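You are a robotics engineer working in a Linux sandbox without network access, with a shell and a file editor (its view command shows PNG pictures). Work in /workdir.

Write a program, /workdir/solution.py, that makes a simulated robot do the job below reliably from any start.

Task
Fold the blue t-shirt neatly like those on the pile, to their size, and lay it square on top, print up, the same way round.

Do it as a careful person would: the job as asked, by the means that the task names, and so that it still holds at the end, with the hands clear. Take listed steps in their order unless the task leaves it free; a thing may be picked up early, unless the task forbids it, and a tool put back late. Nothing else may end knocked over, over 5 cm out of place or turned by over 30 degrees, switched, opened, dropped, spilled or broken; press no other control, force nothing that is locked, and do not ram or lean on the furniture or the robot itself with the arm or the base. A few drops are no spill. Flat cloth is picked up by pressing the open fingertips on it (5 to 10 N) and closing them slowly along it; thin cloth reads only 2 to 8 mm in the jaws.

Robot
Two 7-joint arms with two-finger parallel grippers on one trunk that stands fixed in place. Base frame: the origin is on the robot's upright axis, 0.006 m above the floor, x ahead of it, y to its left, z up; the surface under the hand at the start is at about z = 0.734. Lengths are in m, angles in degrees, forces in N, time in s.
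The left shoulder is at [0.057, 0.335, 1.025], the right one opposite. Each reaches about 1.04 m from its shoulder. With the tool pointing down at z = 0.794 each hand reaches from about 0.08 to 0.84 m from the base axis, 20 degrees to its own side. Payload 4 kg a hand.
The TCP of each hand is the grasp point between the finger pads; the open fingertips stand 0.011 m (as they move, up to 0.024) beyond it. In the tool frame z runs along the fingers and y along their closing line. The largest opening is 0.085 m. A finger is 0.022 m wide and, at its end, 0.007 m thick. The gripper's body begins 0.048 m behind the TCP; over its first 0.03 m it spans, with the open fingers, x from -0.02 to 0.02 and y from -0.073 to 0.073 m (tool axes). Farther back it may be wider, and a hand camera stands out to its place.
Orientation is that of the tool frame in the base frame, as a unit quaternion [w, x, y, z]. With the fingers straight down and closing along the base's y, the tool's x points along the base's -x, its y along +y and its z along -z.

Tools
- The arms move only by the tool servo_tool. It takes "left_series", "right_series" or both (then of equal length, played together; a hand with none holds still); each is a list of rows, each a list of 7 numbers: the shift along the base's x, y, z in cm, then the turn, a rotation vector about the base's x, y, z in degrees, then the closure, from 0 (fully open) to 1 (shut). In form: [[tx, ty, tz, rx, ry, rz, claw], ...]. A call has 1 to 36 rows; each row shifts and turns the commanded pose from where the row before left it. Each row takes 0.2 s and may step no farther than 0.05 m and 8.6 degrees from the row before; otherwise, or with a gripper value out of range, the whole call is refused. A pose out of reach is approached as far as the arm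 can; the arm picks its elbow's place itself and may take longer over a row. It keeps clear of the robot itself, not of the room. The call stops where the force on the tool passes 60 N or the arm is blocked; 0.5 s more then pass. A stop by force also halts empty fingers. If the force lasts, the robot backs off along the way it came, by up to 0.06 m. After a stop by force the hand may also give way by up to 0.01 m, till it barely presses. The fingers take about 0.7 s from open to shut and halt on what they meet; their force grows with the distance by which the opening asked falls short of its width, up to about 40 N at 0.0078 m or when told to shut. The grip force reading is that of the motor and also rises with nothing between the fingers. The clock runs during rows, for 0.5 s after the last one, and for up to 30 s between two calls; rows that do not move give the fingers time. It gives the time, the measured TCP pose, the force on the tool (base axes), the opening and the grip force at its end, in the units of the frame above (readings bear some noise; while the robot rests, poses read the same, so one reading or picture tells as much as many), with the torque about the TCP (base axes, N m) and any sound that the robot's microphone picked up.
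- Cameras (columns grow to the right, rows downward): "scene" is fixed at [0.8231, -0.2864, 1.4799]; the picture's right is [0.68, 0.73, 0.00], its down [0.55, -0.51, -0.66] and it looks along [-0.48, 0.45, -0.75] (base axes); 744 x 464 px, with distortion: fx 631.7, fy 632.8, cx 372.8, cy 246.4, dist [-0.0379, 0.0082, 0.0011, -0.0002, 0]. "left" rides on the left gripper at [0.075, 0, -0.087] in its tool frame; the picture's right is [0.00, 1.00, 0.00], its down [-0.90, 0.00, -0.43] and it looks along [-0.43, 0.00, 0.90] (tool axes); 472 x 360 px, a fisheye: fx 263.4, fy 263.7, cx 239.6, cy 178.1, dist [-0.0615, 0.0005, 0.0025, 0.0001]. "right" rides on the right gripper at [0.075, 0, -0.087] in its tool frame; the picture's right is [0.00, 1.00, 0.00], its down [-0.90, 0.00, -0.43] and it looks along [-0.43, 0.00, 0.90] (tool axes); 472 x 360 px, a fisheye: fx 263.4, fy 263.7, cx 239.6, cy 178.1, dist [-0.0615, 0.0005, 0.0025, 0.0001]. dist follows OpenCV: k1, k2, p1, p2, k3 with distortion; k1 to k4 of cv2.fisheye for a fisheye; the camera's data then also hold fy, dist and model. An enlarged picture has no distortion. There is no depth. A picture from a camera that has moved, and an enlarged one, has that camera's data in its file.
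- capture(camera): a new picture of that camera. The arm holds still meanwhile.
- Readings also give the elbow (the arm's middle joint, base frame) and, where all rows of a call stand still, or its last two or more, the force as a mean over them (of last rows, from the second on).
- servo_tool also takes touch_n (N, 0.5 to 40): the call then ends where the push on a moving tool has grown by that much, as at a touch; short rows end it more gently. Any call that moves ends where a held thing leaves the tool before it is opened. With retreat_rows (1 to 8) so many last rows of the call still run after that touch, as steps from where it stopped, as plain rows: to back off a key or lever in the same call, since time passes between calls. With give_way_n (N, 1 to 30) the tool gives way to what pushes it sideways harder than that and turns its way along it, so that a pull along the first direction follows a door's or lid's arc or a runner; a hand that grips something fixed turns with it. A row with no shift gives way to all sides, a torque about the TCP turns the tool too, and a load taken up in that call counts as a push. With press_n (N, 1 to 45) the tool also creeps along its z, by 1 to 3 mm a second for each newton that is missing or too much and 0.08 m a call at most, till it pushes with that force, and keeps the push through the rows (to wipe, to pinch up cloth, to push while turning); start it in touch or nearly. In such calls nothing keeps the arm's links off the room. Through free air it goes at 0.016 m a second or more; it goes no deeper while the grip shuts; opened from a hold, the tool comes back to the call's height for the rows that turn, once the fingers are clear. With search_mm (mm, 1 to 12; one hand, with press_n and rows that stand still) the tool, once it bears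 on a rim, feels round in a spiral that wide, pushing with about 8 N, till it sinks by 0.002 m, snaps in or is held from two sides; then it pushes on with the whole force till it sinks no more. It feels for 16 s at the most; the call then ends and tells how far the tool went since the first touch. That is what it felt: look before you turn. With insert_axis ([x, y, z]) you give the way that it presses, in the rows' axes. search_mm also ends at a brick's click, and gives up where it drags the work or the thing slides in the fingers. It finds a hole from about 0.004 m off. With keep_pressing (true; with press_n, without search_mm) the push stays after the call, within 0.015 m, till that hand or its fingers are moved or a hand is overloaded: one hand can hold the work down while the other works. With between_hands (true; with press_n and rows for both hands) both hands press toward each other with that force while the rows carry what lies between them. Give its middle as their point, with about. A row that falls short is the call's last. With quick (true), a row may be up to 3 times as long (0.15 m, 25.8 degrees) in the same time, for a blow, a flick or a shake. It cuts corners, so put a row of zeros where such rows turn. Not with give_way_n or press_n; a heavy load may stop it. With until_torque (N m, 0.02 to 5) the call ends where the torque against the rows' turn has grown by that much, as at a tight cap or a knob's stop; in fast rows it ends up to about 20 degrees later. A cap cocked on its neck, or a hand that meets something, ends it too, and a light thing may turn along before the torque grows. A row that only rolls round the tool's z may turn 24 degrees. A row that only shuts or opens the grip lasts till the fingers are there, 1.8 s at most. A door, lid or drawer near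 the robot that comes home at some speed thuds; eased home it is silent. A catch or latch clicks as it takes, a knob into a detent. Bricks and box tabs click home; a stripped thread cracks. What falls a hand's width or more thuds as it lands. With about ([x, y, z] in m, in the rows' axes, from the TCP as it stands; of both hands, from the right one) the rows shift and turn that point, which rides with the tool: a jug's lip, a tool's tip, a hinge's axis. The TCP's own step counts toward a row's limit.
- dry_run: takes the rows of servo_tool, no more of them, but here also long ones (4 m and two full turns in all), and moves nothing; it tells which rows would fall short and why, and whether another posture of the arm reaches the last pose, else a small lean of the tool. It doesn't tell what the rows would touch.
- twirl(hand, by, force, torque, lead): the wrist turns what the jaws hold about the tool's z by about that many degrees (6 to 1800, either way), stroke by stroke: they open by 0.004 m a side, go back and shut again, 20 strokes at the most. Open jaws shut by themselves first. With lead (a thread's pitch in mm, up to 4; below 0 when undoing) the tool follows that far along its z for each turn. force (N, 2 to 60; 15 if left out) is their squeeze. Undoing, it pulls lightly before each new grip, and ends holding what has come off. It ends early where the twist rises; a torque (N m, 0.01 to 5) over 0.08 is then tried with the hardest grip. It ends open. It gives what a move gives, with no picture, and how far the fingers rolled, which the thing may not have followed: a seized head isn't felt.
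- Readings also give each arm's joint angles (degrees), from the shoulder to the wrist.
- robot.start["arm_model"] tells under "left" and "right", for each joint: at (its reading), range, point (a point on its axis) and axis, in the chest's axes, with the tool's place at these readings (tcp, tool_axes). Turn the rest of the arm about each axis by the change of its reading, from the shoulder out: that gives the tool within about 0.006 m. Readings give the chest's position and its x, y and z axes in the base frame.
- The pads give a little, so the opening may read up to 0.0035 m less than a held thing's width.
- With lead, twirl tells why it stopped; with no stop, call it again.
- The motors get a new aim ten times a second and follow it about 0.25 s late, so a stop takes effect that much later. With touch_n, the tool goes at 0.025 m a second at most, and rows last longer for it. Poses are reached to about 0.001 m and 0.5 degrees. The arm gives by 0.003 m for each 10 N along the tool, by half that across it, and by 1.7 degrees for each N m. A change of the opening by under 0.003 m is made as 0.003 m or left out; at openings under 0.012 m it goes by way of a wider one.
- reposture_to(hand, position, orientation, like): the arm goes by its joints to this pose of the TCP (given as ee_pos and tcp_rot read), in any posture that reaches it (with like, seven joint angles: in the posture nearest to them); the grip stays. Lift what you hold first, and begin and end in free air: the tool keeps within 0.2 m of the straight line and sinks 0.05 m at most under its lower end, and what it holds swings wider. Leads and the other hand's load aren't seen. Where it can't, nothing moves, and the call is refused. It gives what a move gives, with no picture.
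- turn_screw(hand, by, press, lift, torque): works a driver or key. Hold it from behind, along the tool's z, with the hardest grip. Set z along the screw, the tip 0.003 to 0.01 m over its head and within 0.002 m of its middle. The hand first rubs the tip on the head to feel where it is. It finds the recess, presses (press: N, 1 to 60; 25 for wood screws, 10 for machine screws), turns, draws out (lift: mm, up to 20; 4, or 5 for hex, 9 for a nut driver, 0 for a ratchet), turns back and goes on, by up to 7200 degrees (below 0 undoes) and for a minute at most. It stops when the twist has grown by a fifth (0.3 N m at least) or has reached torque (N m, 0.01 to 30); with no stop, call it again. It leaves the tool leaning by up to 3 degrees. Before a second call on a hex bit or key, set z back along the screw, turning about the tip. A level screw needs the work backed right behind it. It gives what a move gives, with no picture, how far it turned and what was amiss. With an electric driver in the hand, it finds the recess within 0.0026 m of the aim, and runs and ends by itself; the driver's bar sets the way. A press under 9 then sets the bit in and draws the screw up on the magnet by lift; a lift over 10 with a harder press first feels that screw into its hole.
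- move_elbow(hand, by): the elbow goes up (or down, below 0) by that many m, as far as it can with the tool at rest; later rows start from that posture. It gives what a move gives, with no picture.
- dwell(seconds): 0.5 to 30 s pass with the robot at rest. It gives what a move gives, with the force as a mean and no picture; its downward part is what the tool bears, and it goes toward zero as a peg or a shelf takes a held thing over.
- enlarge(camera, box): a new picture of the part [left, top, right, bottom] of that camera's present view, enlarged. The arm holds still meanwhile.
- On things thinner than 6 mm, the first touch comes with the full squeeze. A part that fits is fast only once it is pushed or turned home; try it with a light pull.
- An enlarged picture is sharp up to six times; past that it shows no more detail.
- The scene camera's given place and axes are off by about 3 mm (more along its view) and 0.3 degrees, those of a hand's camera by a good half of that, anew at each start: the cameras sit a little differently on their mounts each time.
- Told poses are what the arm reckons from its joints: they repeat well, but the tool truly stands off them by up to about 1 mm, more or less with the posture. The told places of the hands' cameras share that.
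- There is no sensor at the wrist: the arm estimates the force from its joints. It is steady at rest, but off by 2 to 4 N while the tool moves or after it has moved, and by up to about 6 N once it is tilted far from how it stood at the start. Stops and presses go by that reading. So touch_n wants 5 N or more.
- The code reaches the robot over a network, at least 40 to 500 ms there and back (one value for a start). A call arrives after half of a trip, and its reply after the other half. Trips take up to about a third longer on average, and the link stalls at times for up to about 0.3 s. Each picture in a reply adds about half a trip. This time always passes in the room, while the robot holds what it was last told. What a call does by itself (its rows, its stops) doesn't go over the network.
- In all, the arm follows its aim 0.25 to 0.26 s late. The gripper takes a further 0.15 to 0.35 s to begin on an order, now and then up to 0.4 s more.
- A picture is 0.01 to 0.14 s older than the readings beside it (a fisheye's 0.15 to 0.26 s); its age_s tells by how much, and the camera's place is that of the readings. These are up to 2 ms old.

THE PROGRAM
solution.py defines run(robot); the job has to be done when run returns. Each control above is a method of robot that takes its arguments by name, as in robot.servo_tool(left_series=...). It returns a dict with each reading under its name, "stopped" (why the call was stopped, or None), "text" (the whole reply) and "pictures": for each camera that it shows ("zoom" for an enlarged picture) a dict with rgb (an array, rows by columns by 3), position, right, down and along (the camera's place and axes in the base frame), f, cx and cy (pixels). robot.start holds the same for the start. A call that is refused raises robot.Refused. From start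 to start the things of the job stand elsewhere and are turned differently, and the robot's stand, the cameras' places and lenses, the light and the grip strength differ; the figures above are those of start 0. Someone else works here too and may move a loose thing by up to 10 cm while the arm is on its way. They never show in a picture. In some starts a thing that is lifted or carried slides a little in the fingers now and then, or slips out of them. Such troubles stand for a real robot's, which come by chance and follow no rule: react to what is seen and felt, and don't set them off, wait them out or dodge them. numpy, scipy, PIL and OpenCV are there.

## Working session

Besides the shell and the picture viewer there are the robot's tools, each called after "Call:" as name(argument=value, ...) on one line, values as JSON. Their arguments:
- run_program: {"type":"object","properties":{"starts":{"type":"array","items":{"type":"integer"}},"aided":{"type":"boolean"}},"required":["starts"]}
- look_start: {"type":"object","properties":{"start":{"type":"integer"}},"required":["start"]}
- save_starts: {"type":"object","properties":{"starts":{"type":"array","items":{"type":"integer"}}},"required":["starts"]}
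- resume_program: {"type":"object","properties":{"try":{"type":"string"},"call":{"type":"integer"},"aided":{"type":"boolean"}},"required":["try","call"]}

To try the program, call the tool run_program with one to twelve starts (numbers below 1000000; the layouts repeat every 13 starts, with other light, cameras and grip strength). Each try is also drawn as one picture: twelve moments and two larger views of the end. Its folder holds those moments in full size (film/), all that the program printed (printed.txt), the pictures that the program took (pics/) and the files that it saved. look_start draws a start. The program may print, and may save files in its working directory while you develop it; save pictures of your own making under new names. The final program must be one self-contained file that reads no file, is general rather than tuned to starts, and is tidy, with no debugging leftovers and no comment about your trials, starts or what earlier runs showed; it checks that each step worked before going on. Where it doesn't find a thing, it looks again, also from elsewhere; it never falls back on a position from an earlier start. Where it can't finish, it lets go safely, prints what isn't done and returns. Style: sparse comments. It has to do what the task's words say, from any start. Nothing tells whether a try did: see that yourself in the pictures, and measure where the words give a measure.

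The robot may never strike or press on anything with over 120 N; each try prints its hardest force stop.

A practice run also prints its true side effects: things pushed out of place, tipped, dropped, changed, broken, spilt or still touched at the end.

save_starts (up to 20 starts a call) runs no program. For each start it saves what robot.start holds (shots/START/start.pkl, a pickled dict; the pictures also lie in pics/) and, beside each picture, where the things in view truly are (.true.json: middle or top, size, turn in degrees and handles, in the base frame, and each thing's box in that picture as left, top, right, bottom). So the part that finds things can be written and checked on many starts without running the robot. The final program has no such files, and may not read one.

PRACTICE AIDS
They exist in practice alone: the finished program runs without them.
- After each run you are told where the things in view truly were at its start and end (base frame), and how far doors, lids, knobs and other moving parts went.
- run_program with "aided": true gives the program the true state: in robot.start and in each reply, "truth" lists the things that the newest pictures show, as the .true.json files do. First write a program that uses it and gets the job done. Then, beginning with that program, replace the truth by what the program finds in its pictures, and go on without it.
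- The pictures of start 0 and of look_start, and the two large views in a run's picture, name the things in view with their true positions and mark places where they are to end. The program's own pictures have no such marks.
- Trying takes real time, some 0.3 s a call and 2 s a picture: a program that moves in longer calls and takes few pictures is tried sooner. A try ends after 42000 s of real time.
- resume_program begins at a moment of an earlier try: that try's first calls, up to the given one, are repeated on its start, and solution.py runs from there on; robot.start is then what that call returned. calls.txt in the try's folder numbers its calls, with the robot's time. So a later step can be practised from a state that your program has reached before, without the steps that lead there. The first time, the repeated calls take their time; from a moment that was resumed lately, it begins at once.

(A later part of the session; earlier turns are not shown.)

View /workdir/v/m.png

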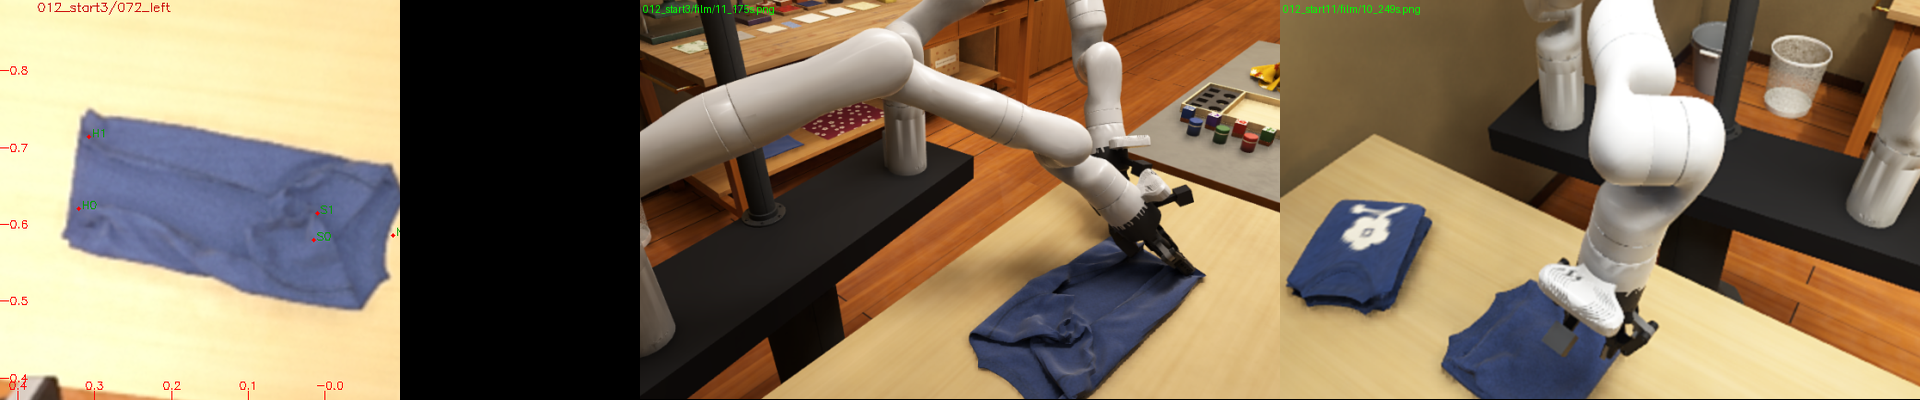

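```bash
cd /workdir && ls -la . src dev && cat build.sh && cat src/a_see.py
```

```text
.:
total 84
drwxr-xr-x   9 agent agent  4096 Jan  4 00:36 .
drwxr-xr-x  22 root  root   4096 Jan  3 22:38 ..
-rwxr-xr-x   1 agent agent   756 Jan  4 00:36 build.sh
drwxr-xr-x   4 agent agent  4096 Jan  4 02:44 dev
drwxr-xr-x   2 agent agent  4096 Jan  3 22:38 pics
drwxr-xr-x 112 agent agent  4096 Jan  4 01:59 runs
drwxr-xr-x  22 agent agent  4096 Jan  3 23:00 shots
-rw-r--r--   1 agent agent 43431 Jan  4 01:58 solution.py
drwxr-xr-x   2 agent agent  4096 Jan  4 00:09 src
drwxr-xr-x   3 agent agent  4096 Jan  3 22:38 start0
drwxr-xr-x   2 agent agent  4096 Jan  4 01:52 v

dev:
total 8252
drwxr-xr-x 4 agent agent    4096 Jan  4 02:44 .
drwxr-xr-x 9 agent agent    4096 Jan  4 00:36 ..
drwxr-xr-x 2 agent agent    4096 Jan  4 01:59 __pycache__
-rw-r--r-- 1 agent agent    1492 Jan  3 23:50 bench.py
-rw-r--r-- 1 agent agent    4194 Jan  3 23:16 bot.py
-rw-r--r-- 1 agent agent    1651 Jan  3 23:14 cam.py
-rw-r--r-- 1 agent agent       0 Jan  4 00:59 common.py
-rw-r--r-- 1 agent agent     177 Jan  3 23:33 e1.py
-rw-r--r-- 1 agent agent    2265 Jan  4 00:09 e2.py
-rw-r--r-- 1 agent agent    1122 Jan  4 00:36 e3.py
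-rw-r--r-- 1 agent agent    1219 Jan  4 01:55 e4.py
-rw-r--r-- 1 agent agent     707 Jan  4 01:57 grips.py
-rw-r--r-- 1 agent agent    2169 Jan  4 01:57 hook.py
-rw-r--r-- 1 agent agent    1538 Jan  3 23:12 kin.py
-rw-r--r-- 1 agent agent 8284365 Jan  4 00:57 masks.pkl
-rw-r--r-- 1 agent agent    4489 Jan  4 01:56 mock.py
-rw-r--r-- 1 agent agent     686 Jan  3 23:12 mont.py
-rw-r--r-- 1 agent agent   12475 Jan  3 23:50 old_b_move.py
-rw-r--r-- 1 agent agent     950 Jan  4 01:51 seq.py
-rw-r--r-- 1 agent agent   41904 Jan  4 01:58 sol.py
drwxr-xr-x 2 agent agent    4096 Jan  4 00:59 src_010
-rw-r--r-- 1 agent agent     835 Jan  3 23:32 t1.py
-rw-r--r-- 1 agent agent    1042 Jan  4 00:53 t2.py
-rw-r--r-- 1 agent agent    1108 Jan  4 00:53 t3.py
-rw-r--r-- 1 agent agent     725 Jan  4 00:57 t4.py
-rw-r--r-- 1 agent agent     822 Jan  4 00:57 t5.py
-rw-r--r-- 1 agent agent    1887 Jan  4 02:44 top.py

src:
total 56
drwxr-xr-x 2 agent agent  4096 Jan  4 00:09 .
drwxr-xr-x 9 agent agent  4096 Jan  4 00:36 ..
-rw-r--r-- 1 agent agent 12151 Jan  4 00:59 a_see.py
-rw-r--r-- 1 agent agent 16388 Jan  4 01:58 b_move.py
-rw-r--r-- 1 agent agent 13361 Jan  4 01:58 c_job.py
#!/bin/bash
# build.sh [experiment file]: joins src/*.py (and an experiment) into solution.py
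cd /workdir; python3 - "$@" <<'PY'
import sys,glob
parts=[open(f).read().strip('\n') for f in sorted(glob.glob('src/[a-z]_*.py'))]
s='\n\n\n'.join(parts)+'\n'; open('dev/sol.py','w').write(s)
if len(sys.argv)>1:
    s+='\n\n'+open('dev/common.py').read()+open(sys.argv[1]).read()+'''

def run(robot):
    import sys,traceback; sys.path.insert(0,'/workdir/dev')
    from hook import Logged
    robot=Logged(robot); job=robot.job=Job(robot)
    try: experiment(job,robot.num,robot)
    except Exception as e:
        traceback.print_exc(file=sys.stdout); print(repr(e)[:200],file=robot.out)
'''
compile(s,'solution.py','exec'); open('solution.py','w').write(s)
PY
"""Spread a crumpled t-shirt, fold it like those on the pile and lay it on top."""
import itertools

import cv2
import numpy as np
from scipy import ndimage, optimize
from scipy.spatial import cKDTree
from scipy.spatial.transform import Rotation

HANDS = ("left", "right")
OTHER = {"left": "right", "right": "left"}
SIDE = {"left": 1.0, "right": -1.0}

CELL = 0.002                          # top views: rows run along x, columns along y
ORIGIN = np.array([0.1, -1.0])
SHAPE = (560, 1000)


class Failure(Exception):
    pass


def unit(v):
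    return v / (np.linalg.norm(v, axis=-1, keepdims=True) + 1e-12)


def heading(v):
    return np.degrees(np.arctan2(v[1], v[0]))


def towards(degrees):
    return np.array([np.cos(np.radians(degrees)), np.sin(np.radians(degrees))])


def left_of(v):
    return np.stack([-v[..., 1], v[..., 0]], -1)


def wrap(degrees):
    return (degrees + 180) % 360 - 180


def dist(a, b):
    return np.linalg.norm(np.subtract(a, b), axis=-1)


def over(value, limit):
    return np.maximum(value - limit, 0)


def minimise(residuals, guess, step, rounds=40):
    """Least squares for a function that takes a batch of guesses."""
    best = np.array(guess, float)
    dampings = np.array([1e-4, 1e-2, 0.1, 1, 10, 100])
    for _ in range(rounds):
        r = residuals(np.vstack([best, best + np.diag(np.broadcast_to(step, best.shape))]))
        slopes, before = r[1:] - r[0], (r[0] ** 2).sum()
        normal = slopes @ slopes.T
        scale = np.diag(np.diag(normal) + 1e-12)
        tries = np.array([best - step * np.linalg.solve(normal + d * scale, slopes @ r[0]) for d in dampings])
        costs = (residuals(tries) ** 2).sum(1)
        if costs.min() > 0.999 * before:
            return before, best
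        best = tries[costs.argmin()]
    return costs.min(), best


class Frame:
    """A place and a heading on the table."""

    def __init__(self, origin, angle):
        self.origin, self.angle = np.array(origin, float), float(angle)
        self.x = towards(angle)
        self.y = left_of(self.x)

    def world(self, p):
        return self.origin + np.asarray(p, float) @ np.array([self.x, self.y])

    def local(self, p):
        return (np.asarray(p, float) - self.origin) @ np.array([self.x, self.y]).T


# ---------------------------------------------------------------- seeing

def project(pic, points):
    d = points - pic["position"]
    x, y, z = d @ pic["right"], d @ pic["down"], d @ pic["along"]
    r = np.hypot(x, y) + 1e-12
    angle = np.arctan2(r, z)
    k = pic.get("dist", np.zeros(5))
    if pic.get("model") == "fisheye":
        radius = angle * np.polyval([k[3], k[2], k[1], k[0], 1], angle ** 2)
    else:
        t = np.tan(np.minimum(angle, 1.1))
        radius = t * np.polyval([k[4], k[1], k[0], 1], t ** 2)
    u = pic["f"] * x * radius / r + pic["cx"]
    v = pic.get("fy", pic["f"]) * y * radius / r + pic["cy"]
    return u.astype(np.float32), v.astype(np.float32), angle


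def cells(points):
    index = np.round((np.asarray(points) - ORIGIN) / CELL).astype(int)
    return tuple(np.moveaxis(np.clip(index, 0, np.array(SHAPE) - 1), -1, 0))


def places(mask):
    return np.argwhere(mask) * CELL + ORIGIN


def area(mask):
    return mask.sum() * CELL ** 2


def grow(mask, by):
    if by < 0:
        return ~grow(~mask, -by)
    return cv2.distanceTransform((~mask).astype(np.uint8), cv2.DIST_L2, 5) <= by / CELL


def fill(polygon):
    mask = np.zeros(SHAPE, np.uint8)
    corners = np.round((np.asarray(polygon) - ORIGIN)[:, ::-1] / CELL * 16).astype(np.int32)
    return cv2.fillPoly(mask, [corners], 1, shift=4) > 0


def blobs(mask, least):
    labels, count = ndimage.label(mask)
    sizes = np.bincount(labels.ravel())[1:] * CELL ** 2
    return [labels == i + 1 for i in np.argsort(-sizes) if sizes[i] >= least]


def resample(loop, step):
    loop = np.vstack([loop, loop[:1]])
    s = np.r_[0, np.cumsum(dist(loop[1:], loop[:-1]))]
    t = np.linspace(0, s[-1], max(int(s[-1] / step), 8), endpoint=False)
    return np.stack([np.interp(t, s, loop[:, i]) for i in range(2)], 1)


def outline(mask, step=0.003):
    """The rim of a blob, anticlockwise in even steps."""
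    loops, _ = cv2.findContours(mask.astype(np.uint8), cv2.RETR_EXTERNAL, cv2.CHAIN_APPROX_NONE)
    loop = max(loops, key=len)[:, 0, ::-1] * CELL + ORIGIN
    if cv2.contourArea(loop.astype(np.float32), True) < 0:
        loop = loop[::-1]
    loop = resample(ndimage.gaussian_filter1d(loop, 1.0, axis=0, mode="wrap"), step)
    return loop + normals(loop) * CELL / 2


def normals(loop, span=2):
    return -left_of(unit(np.roll(loop, -span, 0) - np.roll(loop, span, 0)))


def sharpness(rim, span=8):
    ahead, behind = unit(np.roll(rim, -span, 0) - rim), unit(rim - np.roll(rim, span, 0))
    return np.degrees(np.arctan2((left_of(behind) * ahead).sum(1), (behind * ahead).sum(1)))


class View:
    """A picture redrawn as the plane at height z, seen from above."""

    def __init__(self, pic, z):
        self.pic, self.z = pic, z
        grid = np.moveaxis(np.indices(SHAPE), 0, -1) * CELL + ORIGIN
        u, v, angle = project(pic, np.dstack([grid, np.full(SHAPE, z)]))
        rows, columns = pic["rgb"].shape[:2]
        self.seen = (angle < 1.02) & (u > 1) & (v > 1) & (u < columns - 2) & (v < rows - 2)
        self.rgb = cv2.remap(pic["rgb"].astype(np.float32), u, v, cv2.INTER_LINEAR)
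        red, green, blue = np.moveaxis(cv2.GaussianBlur(self.rgb, (0, 0), 0.7), -1, 0)
        self.blue = self.seen & (blue - red > 0.06 * (blue + red) + 2) & (blue > 1.08 * green)
        self.red = red

    def garments(self, within):
        """Blue patches, cut off halfway up their blurred edges."""
        core = ndimage.binary_opening(self.blue & within, iterations=2)
        window = np.ones((9, 9), np.uint8)
        low, high = cv2.erode(self.red, window), cv2.dilate(self.red, window)
        dark = (self.red < 0.45 * low + 0.55 * high) | (high < 1.5 * low)
        mask = ndimage.binary_opening(core | (grow(core, 0.006) & dark))
        return blobs(mask, 0.004)

    def smooth_region(self):
        light = np.log(cv2.GaussianBlur(self.rgb[..., 1], (0, 0), 1.5) + 10)
        smooth = self.seen & (np.hypot(*np.gradient(light)) < 0.012) & ~self.blue
        around = grow(self.blue & ndimage.binary_erosion(self.blue, iterations=10), 0.08)
        found = blobs(grow(smooth, -0.012), 0.05)
        return grow(max(found, key=lambda b: (b & around).sum()), 0.02) if found else None


def common_height(views, points):
    """Height at which the sight lines to one point in two views meet."""
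    eyes = [np.array(view.pic["position"]) for view in views]
    slopes = [(eye[:2] - point) / (eye[2] - view.z) for eye, point, view in zip(eyes, points, views)]
    feet = [eye[:2] - slope * eye[2] for eye, slope in zip(eyes, slopes)]
    return (feet[1] - feet[0]) @ (slopes[0] - slopes[1]) / dist(*slopes) ** 2


class Table(Frame):
    """Its origin is on the near edge, straight ahead of the robot."""

    def __init__(self, views):
        regions = [r for r in (v.smooth_region() for v in views) if r is not None]
        if not regions:
            raise Failure("the table was not found")
        points = places(np.any(regions, 0)).astype(np.float32)
        angle = (cv2.minAreaRect(points)[2] + 45) % 90 - 45
        low, high = np.percentile(Frame([0, 0], angle).local(points), [0.1, 99.9], axis=0)
        super().__init__(towards(angle) * low[0], angle)
        self.depth, self.right, self.left = high[0] - low[0], low[1], high[1]
        self.mask = fill(self.world([[0, self.right], [self.depth, self.right],
                                     [self.depth, self.left], [0, self.left]]))


def print_of(mask):
    """The light print enclosed by a blue patch."""
    holes = blobs(ndimage.binary_fill_holes(mask) & ~mask, 0.0002)
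    return np.any(holes, 0) if holes else np.zeros(SHAPE, bool)


class Parcel(Frame):
    """The rectangle of a folded shirt; x points from the print to the collar."""

    def __init__(self, mask):
        self.mask, self.motif = ndimage.binary_fill_holes(mask), print_of(mask)
        self.rim = outline(mask)
        centre, size, angle = cv2.minAreaRect(self.rim.astype(np.float32))
        frame = Frame(centre, angle + (90 if size[1] > size[0] else 0))
        if self.motif.any() and frame.local(places(self.motif).mean(0))[0] > 0:
            frame = Frame(centre, frame.angle + 180)
        p = frame.local(self.rim)
        middle = np.abs(p[:, 0]) < 0.35 * max(size)
        sides = [np.polyfit(*p[middle & (s * p[:, 1] > 0)].T, 1) for s in (1, -1)]
        slope, offset = np.mean(sides, 0)
        frame = Frame(frame.world([0, offset]), frame.angle + np.degrees(np.arctan(slope)))
        p = frame.local(self.rim)
        super().__init__(frame.world([(p[:, 0].min() + p[:, 0].max()) / 2, 0]), wrap(frame.angle))
        self.length, self.width = np.ptp(p[:, 0]), sides[0][1] - sides[1][1]
        self.fullness = area(self.mask) / (size[0] * size[1])


# A flat t-shirt: x runs from the hem to the collar.
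HEM, ARMPIT, CUFF, SLEEVE, NECK = np.array([[0, 0.158], [0.253, 0.162], [0.245, 0.2], [0.333, 0.246], [0.43, 0.053]])
HALF_PATTERN = np.array([HEM, ARMPIT, CUFF, SLEEVE, [0.38, 0.16], [0.402, 0.1], NECK, [0.419, 0.02]])
PATTERN = resample(np.vstack([HALF_PATTERN * [1, -1], HALF_PATTERN[::-1]]), 0.003)


class Shirt(Frame):
    """The pattern, placed where it explains most of a blob's rim."""

    def __init__(self, mask):
        self.mask, self.motif = ndimage.binary_fill_holes(mask), print_of(mask)
        self.rim, self.centre = outline(mask), places(mask).mean(0)
        self.outward, self.sharpness = normals(self.rim, 4), sharpness(self.rim)
        self.tree = cKDTree(np.c_[PATTERN, 0.02 * normals(PATTERN, 4)])
        guesses = sorted((self.vote(angle) for angle in range(0, 360, 6)), key=self.merit)[-12:]
        best = max((self.refine(guess) for guess in guesses), key=self.merit)
        super().__init__(best.origin, wrap(best.angle))
        self.gaps = cKDTree(self.rim).query(self.world(PATTERN))[0]
        self.openness = area(self.mask) / cv2.contourArea(PATTERN.astype(np.float32))

    def vote(self, angle):
        turned = Frame([0, 0], angle).world(PATTERN)
        i, j = np.nonzero(self.outward[::2] @ normals(turned, 4)[::2].T > 0.97)
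        origins = self.rim[::2][i] - turned[::2][j]
        edges = np.linspace(-0.6, 0.6, 121)
        votes = np.histogram2d(*(origins - self.centre).T, edges)[0]
        peak = np.unravel_index(ndimage.gaussian_filter(votes, 1.2).argmax(), votes.shape)
        return Frame(self.centre + edges[list(peak)] + 0.005, angle)

    def match(self, frame):
        return self.tree.query(np.c_[frame.local(self.rim), 0.02 * Frame([0, 0], frame.angle).local(self.outward)])

    def merit(self, frame):
        beyond = ~grow(fill(frame.world(PATTERN)), 0.025)[cells(self.rim)]
        return np.mean(np.exp(-(self.match(frame)[0] / 0.016) ** 2) - beyond)

    def refine(self, frame):
        for scale in np.geomspace(0.025, 0.01, 8):
            gaps, index = self.match(frame)
            p, n, weight = frame.local(self.rim), normals(PATTERN, 4)[index], 1 / (1 + (gaps / scale) ** 2)
            terms = np.c_[n, (left_of(p) * n).sum(1)] * weight[:, None]
            step = np.linalg.lstsq(terms, ((p - PATTERN[index]) * n).sum(1) * weight, rcond=None)[0]
            frame = Frame(frame.world(step[:2]), frame.angle + np.degrees(step[2]))
        return frame

    def corner(self, landmark, side, within):
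        """The corner of the rim that stands for a corner of the pattern, if there is one."""
        away = dist(self.rim, self.world(landmark * [1, side]))
        i = np.argmax(np.where(away < within, self.sharpness - 500 * away, -np.inf))
        return self.rim[i] if away[i] < within and self.sharpness[i] > 45 else None

    def sides(self):
        """Hem corner and sleeve tip of each side that shows both."""
        found = {s: (self.corner(HEM, s, 0.04), self.corner(SLEEVE, s, 0.07)) for s in (1, -1)}
        return {s: np.array(pair) for s, pair in found.items() if all(p is not None for p in pair)}
```

```bash
cd /workdir && cat src/b_move.py
```

```text
# ---------------------------------------------------------------- moving
# A pose is [x, y, z, yaw, lean towards x, lean towards y, closure].

HALF = 0.5
JAW = 0.0425
CLEAR = np.array([0, 0, 0.14])
HAND_BALLS = np.array([[0, 0, 0.005, 0.022], [0, 0.045, -0.06, 0.026], [0, -0.045, -0.06, 0.026],
                       [0, 0, -0.115, 0.048], [0.07, 0, -0.105, 0.036], [0, 0, -0.2, 0.048]])
RADII = np.r_[HAND_BALLS[:, 3], 0.06, 0.065, 0.07, 0.08, 0.07, 0.06]


class Slipped(Failure):
    pass


def tool_axes(yaw, lean):
    way, angle = unit(lean), np.radians(dist(lean, 0))[..., None]
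    ahead = np.moveaxis(towards(yaw), 0, -1)
    axes = []
    for level in (-ahead, left_of(ahead)):
        part = (level * way).sum(-1, keepdims=True)
        axes.append(np.concatenate([level + part * (np.cos(angle) - 1) * way, part * np.sin(angle)], -1))
    return np.stack(axes + [np.concatenate([way * np.sin(angle), -np.cos(angle)], -1)], -2)


def orientation(pose):
    return Rotation.from_matrix(tool_axes(pose[3], pose[4:6]).T)


def servo_rows(poses):
    return [[*(100 * (b[:3] - a[:3])).tolist(),
             *(orientation(b) * orientation(a).inv()).as_rotvec(degrees=True).tolist(),
             float(np.clip(b[6], 0, 1))] for a, b in zip(poses[:-1], poses[1:])]


def fingertip(closure):
    """How far the fingertips stand beyond the TCP."""
    return np.interp(closure, [0, 0.2, 0.3, 0.5, 0.6, 0.8, 1],
                     [0.011, 0.016, 0.0183, 0.0218, 0.0228, 0.0242, 0.0245])


class Arm:
    def __init__(self, model, chest):
        self.at, self.range = np.radians(model["at"]), np.radians(model["range"])
        self.points, self.axes = np.array(model["point"]) + chest, unit(np.array(model["axis"]))
        self.tcp = np.array(model["tcp"]) + chest
        self.tool = Rotation.from_matrix(np.array(model["tool_axes"]).T).as_matrix()
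        self.shoulder, elbow, wrist = self.points[[1, 3, 5]]
        self.upper, self.fore, self.hand = dist([self.shoulder, elbow, wrist], [elbow, wrist, self.tcp])

    def forward(self, joints):
        turn, shift, points, axes = np.eye(3), np.zeros(3), [], []
        steps = Rotation.from_rotvec(self.axes * (joints - self.at)[:, None]).as_matrix()
        for step, point, axis in zip(steps, self.points, self.axes):
            points.append(turn @ point + shift)
            axes.append(turn @ axis)
            turn, shift = turn @ step, shift + turn @ (point - step @ point)
        return turn @ self.tcp + shift, turn @ self.tool, np.array(points), np.array(axes)

    def joints(self, pose):
        """Joint angles for a pose, with the elbow straight up."""
        goal = orientation(pose).as_matrix()
        azimuth = heading(pose[:3] - self.hand * goal[:, 2] - self.shoulder)
        q = np.radians([azimuth * self.axes[0, 2], 30, 0, 80, 0, 60, 0])
        for _ in range(60):
            tcp, tool, points, axes = self.forward(q)
            error = np.r_[pose[:3] - tcp, 0.3 * Rotation.from_matrix(goal @ tool.T).as_rotvec()]
            jacobian = np.vstack([np.cross(axes, tcp - points).T, 0.3 * axes.T])
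            jacobian[:, 2] = 0
            step = jacobian.T @ np.linalg.solve(jacobian @ jacobian.T + 1e-4 * np.eye(6), error)
            q = np.clip(q + step / max(1, np.abs(step).max() / 0.3), *self.range.T)
        return np.degrees(q)

    def shape(self, tcp, axes):
        """Centres of balls round the arm with its elbow up, and how much it strains there."""
        along = axes[..., 2, :]
        wrist = tcp - self.hand * along
        reach, out = dist(wrist, self.shoulder)[..., None], unit(wrist - self.shoulder)
        foot = (self.upper ** 2 - self.fore ** 2 + reach ** 2) / (2 * reach)
        up = unit(np.array([0, 0, 1]) - out * out[..., 2:])
        elbow = self.shoulder + foot * out + np.sqrt(over(self.upper ** 2, foot ** 2)) * up
        bend = np.degrees(np.arccos(np.clip((unit(wrist - elbow) * along).sum(-1, keepdims=True), -1, 1)))
        ahead = ((elbow - self.shoulder)[..., :2] * unit(out[..., :2])).sum(-1, keepdims=True)
        strain = np.concatenate([200 * over(reach, self.upper + self.fore - 0.05), 200 * over(0.3, reach),
                                 over(bend, 100) / 3, 30 * over(0.13, ahead)], -1)
        links = [a + t * (b - a) for a, b in ((wrist, elbow), (elbow, self.shoulder)) for t in (0, 0.33, 0.66)]
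        return np.concatenate([tcp[..., None, :] + HAND_BALLS[:, :3] @ axes, np.stack(links, -2)], -2), strain

    def easy_yaw(self, xy):
        return 180 + heading((xy[..., :2] - self.shoulder[:2]).T)


class Track:
    """The way of one pinch, as x, y and height of the fingertips; it takes hold at the first point.

    across: heading of the closing line, kept to within about `spare` degrees;
    turn and tilt: the change of yaw and the wanted lean at each point;
    edge: one finger pins the cloth at the first point while the other sweeps in against `across`;
    dip: slope of the closing line that lets the sweeping finger reach the lowest layer."""

    def __init__(self, points, across, spare=60, turn=0, tilt=0, edge=False, dip=0):
        self.across, self.spare, self.edge, self.dip = across, spare, edge, dip
        self.points = np.vstack([points[0] + CLEAR, points, points[-1] + CLEAR])
        self.turn = np.pad(np.broadcast_to(turn, len(points)), 1, "edge")
        self.tilt = np.pad(np.broadcast_to(tilt, (len(points), 2)), ((1, 1), (0, 0)))

    def sweeper(self, yaw):
        return np.sign(left_of(towards(yaw)) @ towards(self.across)) * self.edge

    def steps(self, yaws, leans):
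        outside = left_of(towards(yaws[0])) * self.sweeper(yaws[0])
        return [(*step, outside * (i < 2)) for i, step in enumerate(zip(self.points, yaws, leans))]


class Rig:
    """The two arms, addressed by fingertip place and height over the table."""

    def __init__(self, robot):
        self.robot, self.state = robot, robot.start
        chest = np.array(robot.start["chest position"])
        self.arms = {h: Arm(robot.start["arm_model"][h], chest) for h in HANDS}
        self.aim = {h: np.array([0, 0, 0, 180, 0, 0, 0.0]) for h in HANDS}
        self.z = 0.735                # nominal until the table has been touched
        for hand in HANDS:
            self.aim[hand] = self.measured(hand)

    def measured(self, hand):
        w, x, y, z = self.state[hand + "_tcp_rot"]
        rotation = Rotation.from_quat([x, y, z, w])
        along = rotation.apply([0, 0, 1])
        lean = unit(along[:2]) * np.degrees(np.arccos(np.clip(-along[2], -1, 1)))
        pose = np.r_[self.state[hand + "_ee_pos"], self.aim[hand][3], lean, self.aim[hand][6]]
        pose[3] -= (orientation(pose).inv() * rotation).as_rotvec(degrees=True)[2]
        return pose

    def pose(self, point, yaw, lean=(0, 0), closure=1.0):
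        """Shut fingertips over the point, the hand's lowest part at its height."""
        axes, tip = tool_axes(yaw, np.array(lean, float)), fingertip(closure)
        parts = np.array([[0.011, JAW * (1 - closure) + 0.007, tip], [0.02, 0.073, -0.048],
                          [0.085, 0.045, -0.075]])
        drop = (parts @ [abs(axes[0, 2]), abs(axes[1, 2]), -axes[2, 2]]).max()
        centre = -fingertip(1) * axes[2, 2]
        drop += (centre - drop) * np.clip(point[2] / 0.15, 0, 1)
        return np.r_[point[:2] - fingertip(1) * axes[2, :2], self.z + point[2] + drop, yaw, lean, closure]

    def shifted(self, hand, by=(0, 0, 0), closure=None):
        pose = self.aim[hand] + np.r_[by, 0, 0, 0, 0]
        pose[6] = pose[6] if closure is None else closure
        return pose

    def postures(self, tracks, yaws):
        """Yaws and leans that keep the arms within reach and clear of each other along their tracks."""
        count = len(next(iter(tracks.values())).points)

        def unpack(x):
            for hand, part in zip(tracks, np.split(x, len(tracks), -1)):
                yield hand, part[..., :1] + tracks[hand].turn, part[..., 1:].reshape(*x.shape[:-1], count, 2)

        def residuals(x):
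            parts, balls = [], []
            for (hand, yaw, lean), first in zip(unpack(x), yaws):
                track, arm, axes = tracks[hand], self.arms[hand], tool_axes(yaw, lean)
                centres, strain = arm.shape(track.points + [0, 0, self.z] - fingertip(1) * axes[..., 2, :], axes)
                most = 45 + 150 * track.points[:, 2]
                slope = axes[:, 1, 1, 2] + track.sweeper(first) * np.sin(np.radians(track.dip))
                parts += [strain, (lean - track.tilt) / 30, np.diff(lean - track.tilt, axis=1) / 15,
                          (yaw[:, 0] - first) / track.spare, 100 * slope, over(dist(lean, 0), most) / 3,
                          over(np.abs(yaw - arm.easy_yaw(track.points)), 130) / 5]
                balls.append(centres)
            if len(balls) == 2:
                gaps = dist(balls[0][..., None, :], balls[1][..., None, :, :]) - RADII - RADII[:, None]
                parts.append(150 * over(0.035, gaps.min(-1)))
            return np.hstack([p.reshape(len(x), -1) for p in parts])

        cost, best = minimise(residuals, np.hstack([np.r_[yaw, np.zeros(2 * count)] for yaw in yaws]), 0.05)
        return cost, {h: tracks[h].steps(yaw, lean) for h, yaw, lean in unpack(best)}

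    def plan(self, tracks, hands=None):
        """Cost and steps by hand, for the best sharing of one or two tracks."""
        options = []
        for order in [hands] if hands else itertools.permutations(HANDS, len(tracks)):
            choices = []
            for hand, track in zip(order, tracks):
                easy = np.mean(self.arms[hand].easy_yaw(track.points) - track.turn)
                offs = wrap(track.across + np.array([90, 270]) - easy)
                choices.append([(easy + off, abs(off) / 100) for off in offs if abs(off) < 135])
            for choice in itertools.product(*choices):
                yaws, twists = zip(*choice)
                cost, steps = self.postures(dict(zip(order, tracks)), yaws)
                options.append((cost + sum(twists), steps))
        return min(options, key=lambda option: option[0])

    def move(self, ways, speed=0.24, **options):
        """Pass through waypoints, each a dict of poses by hand. Tells why it stopped, if it did."""
        hands = [h for h in HANDS if any(h in way for way in ways)]
        if speed > 0.25:
            options["quick"] = True
        turn = 14 if speed > 0.25 else 8.3
        track = [np.array([self.aim[h] for h in hands])]
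        for way in ways:
            start = track[-1]
            change = np.array([way.get(h, pose) for h, pose in zip(hands, start)]) - start
            need = max(dist(change[:, :3], 0).max() / (0.2 * speed), dist(change[:, 3:6], 0).max() / turn)
            count = max(1, int(np.ceil(need)))
            while any(dist(row[3:6], 0) > turn + 0.2 for s, c in zip(start, change)
                      for row in servo_rows([s + c * i / count for i in range(count + 1)])):
                count += 1
            track += [start + change * (i + 1) / count for i in range(count)]
        track = np.array(track)
        for first in range(0, len(track) - 1, 36):
            part = track[first:first + 37]
            series = {h + "_series": servo_rows(part[:, i]) for i, h in enumerate(hands)}
            self.state = self.robot.servo_tool(**series, **options)
            trouble = self.state["stopped"] or next((k for k in self.state if "out of reach" in k), None)
            for i, hand in enumerate(hands):
                self.aim[hand] = part[-1, i]
                free = self.aim[hand][2] > self.z + 0.1
                off = dist(self.aim[hand][:3], self.state[hand + "_ee_pos"]) > 0.003
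                if trouble or "press_n" in options or (free and off):
                    self.aim[hand] = self.measured(hand)
            if trouble:
                return trouble
        return None

    def go(self, ways, speed=0.24, **options):
        trouble = self.move(ways, speed, **options)
        if trouble:
            raise Failure(trouble)

    def reposture(self, hand, pose):
        x, y, z, w = orientation(pose).as_quat().tolist()
        self.state = self.robot.reposture_to(hand=hand, position=pose[:3].tolist(), orientation=[w, x, y, z],
                                             like=self.arms[hand].joints(pose).tolist())
        self.aim[hand][:6] = pose[:6]
        if self.state["stopped"]:
            self.aim[hand] = self.measured(hand)
            raise Failure(self.state["stopped"])

    def raise_elbow(self, hand):
        joints = wrap(np.array(self.state[hand + "_joint angles"]))
        if abs(joints[2]) > 30 or joints[5] < -20:
            self.reposture(hand, self.aim[hand].copy())

    def ease_elbow(self, hand):
        """Raises the elbow with the tool at rest."""
        if abs(wrap(self.state[hand + "_joint angles"][2])) > 20:
            try:
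                self.state = self.robot.move_elbow(hand=hand, by=0.15)
            except self.robot.Refused:
                pass

    def view(self, hand, height=0.005):
        return View(self.robot.capture(camera=hand)["pictures"][hand], self.z + height)

    def look(self, hand, xy, height, distance=0.3):
        """A view from straight above a place."""
        yaw = self.arms[hand].easy_yaw(xy)
        self.go([{hand: np.r_[xy + 0.055 * towards(yaw), self.z + height + distance, yaw, -14 * towards(yaw), 0]}], 0.4)
        self.robot.dwell(seconds=0.5)
        return self.view(hand, height)

    def feel_table(self, hand, xy):
        def at(height):
            return {hand: self.pose(np.r_[xy, height], self.arms[hand].easy_yaw(xy), closure=HALF)}

        self.go([at(0.15), at(0.04)])
        if not self.move([at(-0.04)], 0.012, touch_n=6):
            raise Failure("the table was not felt")
        self.go([{hand: self.aim[hand]}] * 8, press_n=6)
        height = self.state[hand + "_ee_pos"][2] - fingertip(HALF)
        self.go([{hand: self.shifted(hand, [0, 0, 0.12])}])
        return height

    def holds(self, hand):
        return 0.0007 < self.state[hand + "_gripper_width"] < 0.035

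    def check(self, hands):
        if not all(self.holds(h) for h in hands):
            raise Slipped("the cloth is not in the fingers")

    def way(self, steps, index, closure=1.0, rise=0.0):
        poses = {}
        for hand in steps:
            point, yaw, lean, outside = steps[hand][index]
            poses[hand] = self.pose(point + np.r_[outside * JAW * (1 - closure), rise], yaw, lean, closure)
        return poses

    def pinch(self, steps, closure=HALF, thickness=0.0):
        self.go([self.way(steps, 0, closure)], 0.4)
        for hand in steps:
            self.raise_elbow(hand)
        self.go([self.way(steps, 1, closure, thickness + rise) for rise in (0.04, 0.008, 0.001)])
        self.go([{h: self.aim[h] for h in steps}] * 4, press_n=6, insert_axis=[0, 0, -1])
        level = self.way(steps, 1, closure)
        offsets = {h: min(self.aim[h][2] - level[h][2], thickness + 0.006) for h in steps}
        print("offsets", np.round([1000 * o for o in offsets.values()], 1), [round(dist(level[h][4:6], 0)) for h in steps])
        ways = []
        for i, shut in enumerate(np.r_[np.linspace(closure, 1, 5), 1]):
            ways.append(self.way(steps, 1, shut))
            for hand, pose in ways[-1].items():
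                pose[:3] += np.r_[0.0006 * (-1) ** i * towards(pose[3]), offsets[hand] - 0.001]
        self.go(ways)
        self.check(steps)

    def follow(self, steps, first=2, last=-1, speed=0.24):
        indices = range(len(next(iter(steps.values()))))[first:last]
        for hand in steps if first > 2 else ():
            self.ease_elbow(hand)
        self.go([self.way(steps, i) for i in indices], speed)
        self.check(steps)

    def shake(self, steps, index, times=3):
        if len(steps) == 1:
            self.raise_elbow(*steps)
        if self.move([self.way(steps, index, rise=rise) for rise in (-0.09, 0) * times], 0.6):
            self.go([self.way(steps, index)])
        self.check(steps)

    def release(self, steps, closure=0.65):
        ways = [{h: self.shifted(h, [0, 0, rise] - orientation(self.aim[h]).apply([0, 0, back]), closure)
                 for h in steps} for back, rise in ((0.001, 0), (0.002, 0), (0.003, 0), (0.004, 0), (0.025, 0.01))]
        self.go(ways + [self.way(steps, -1, closure)])
```

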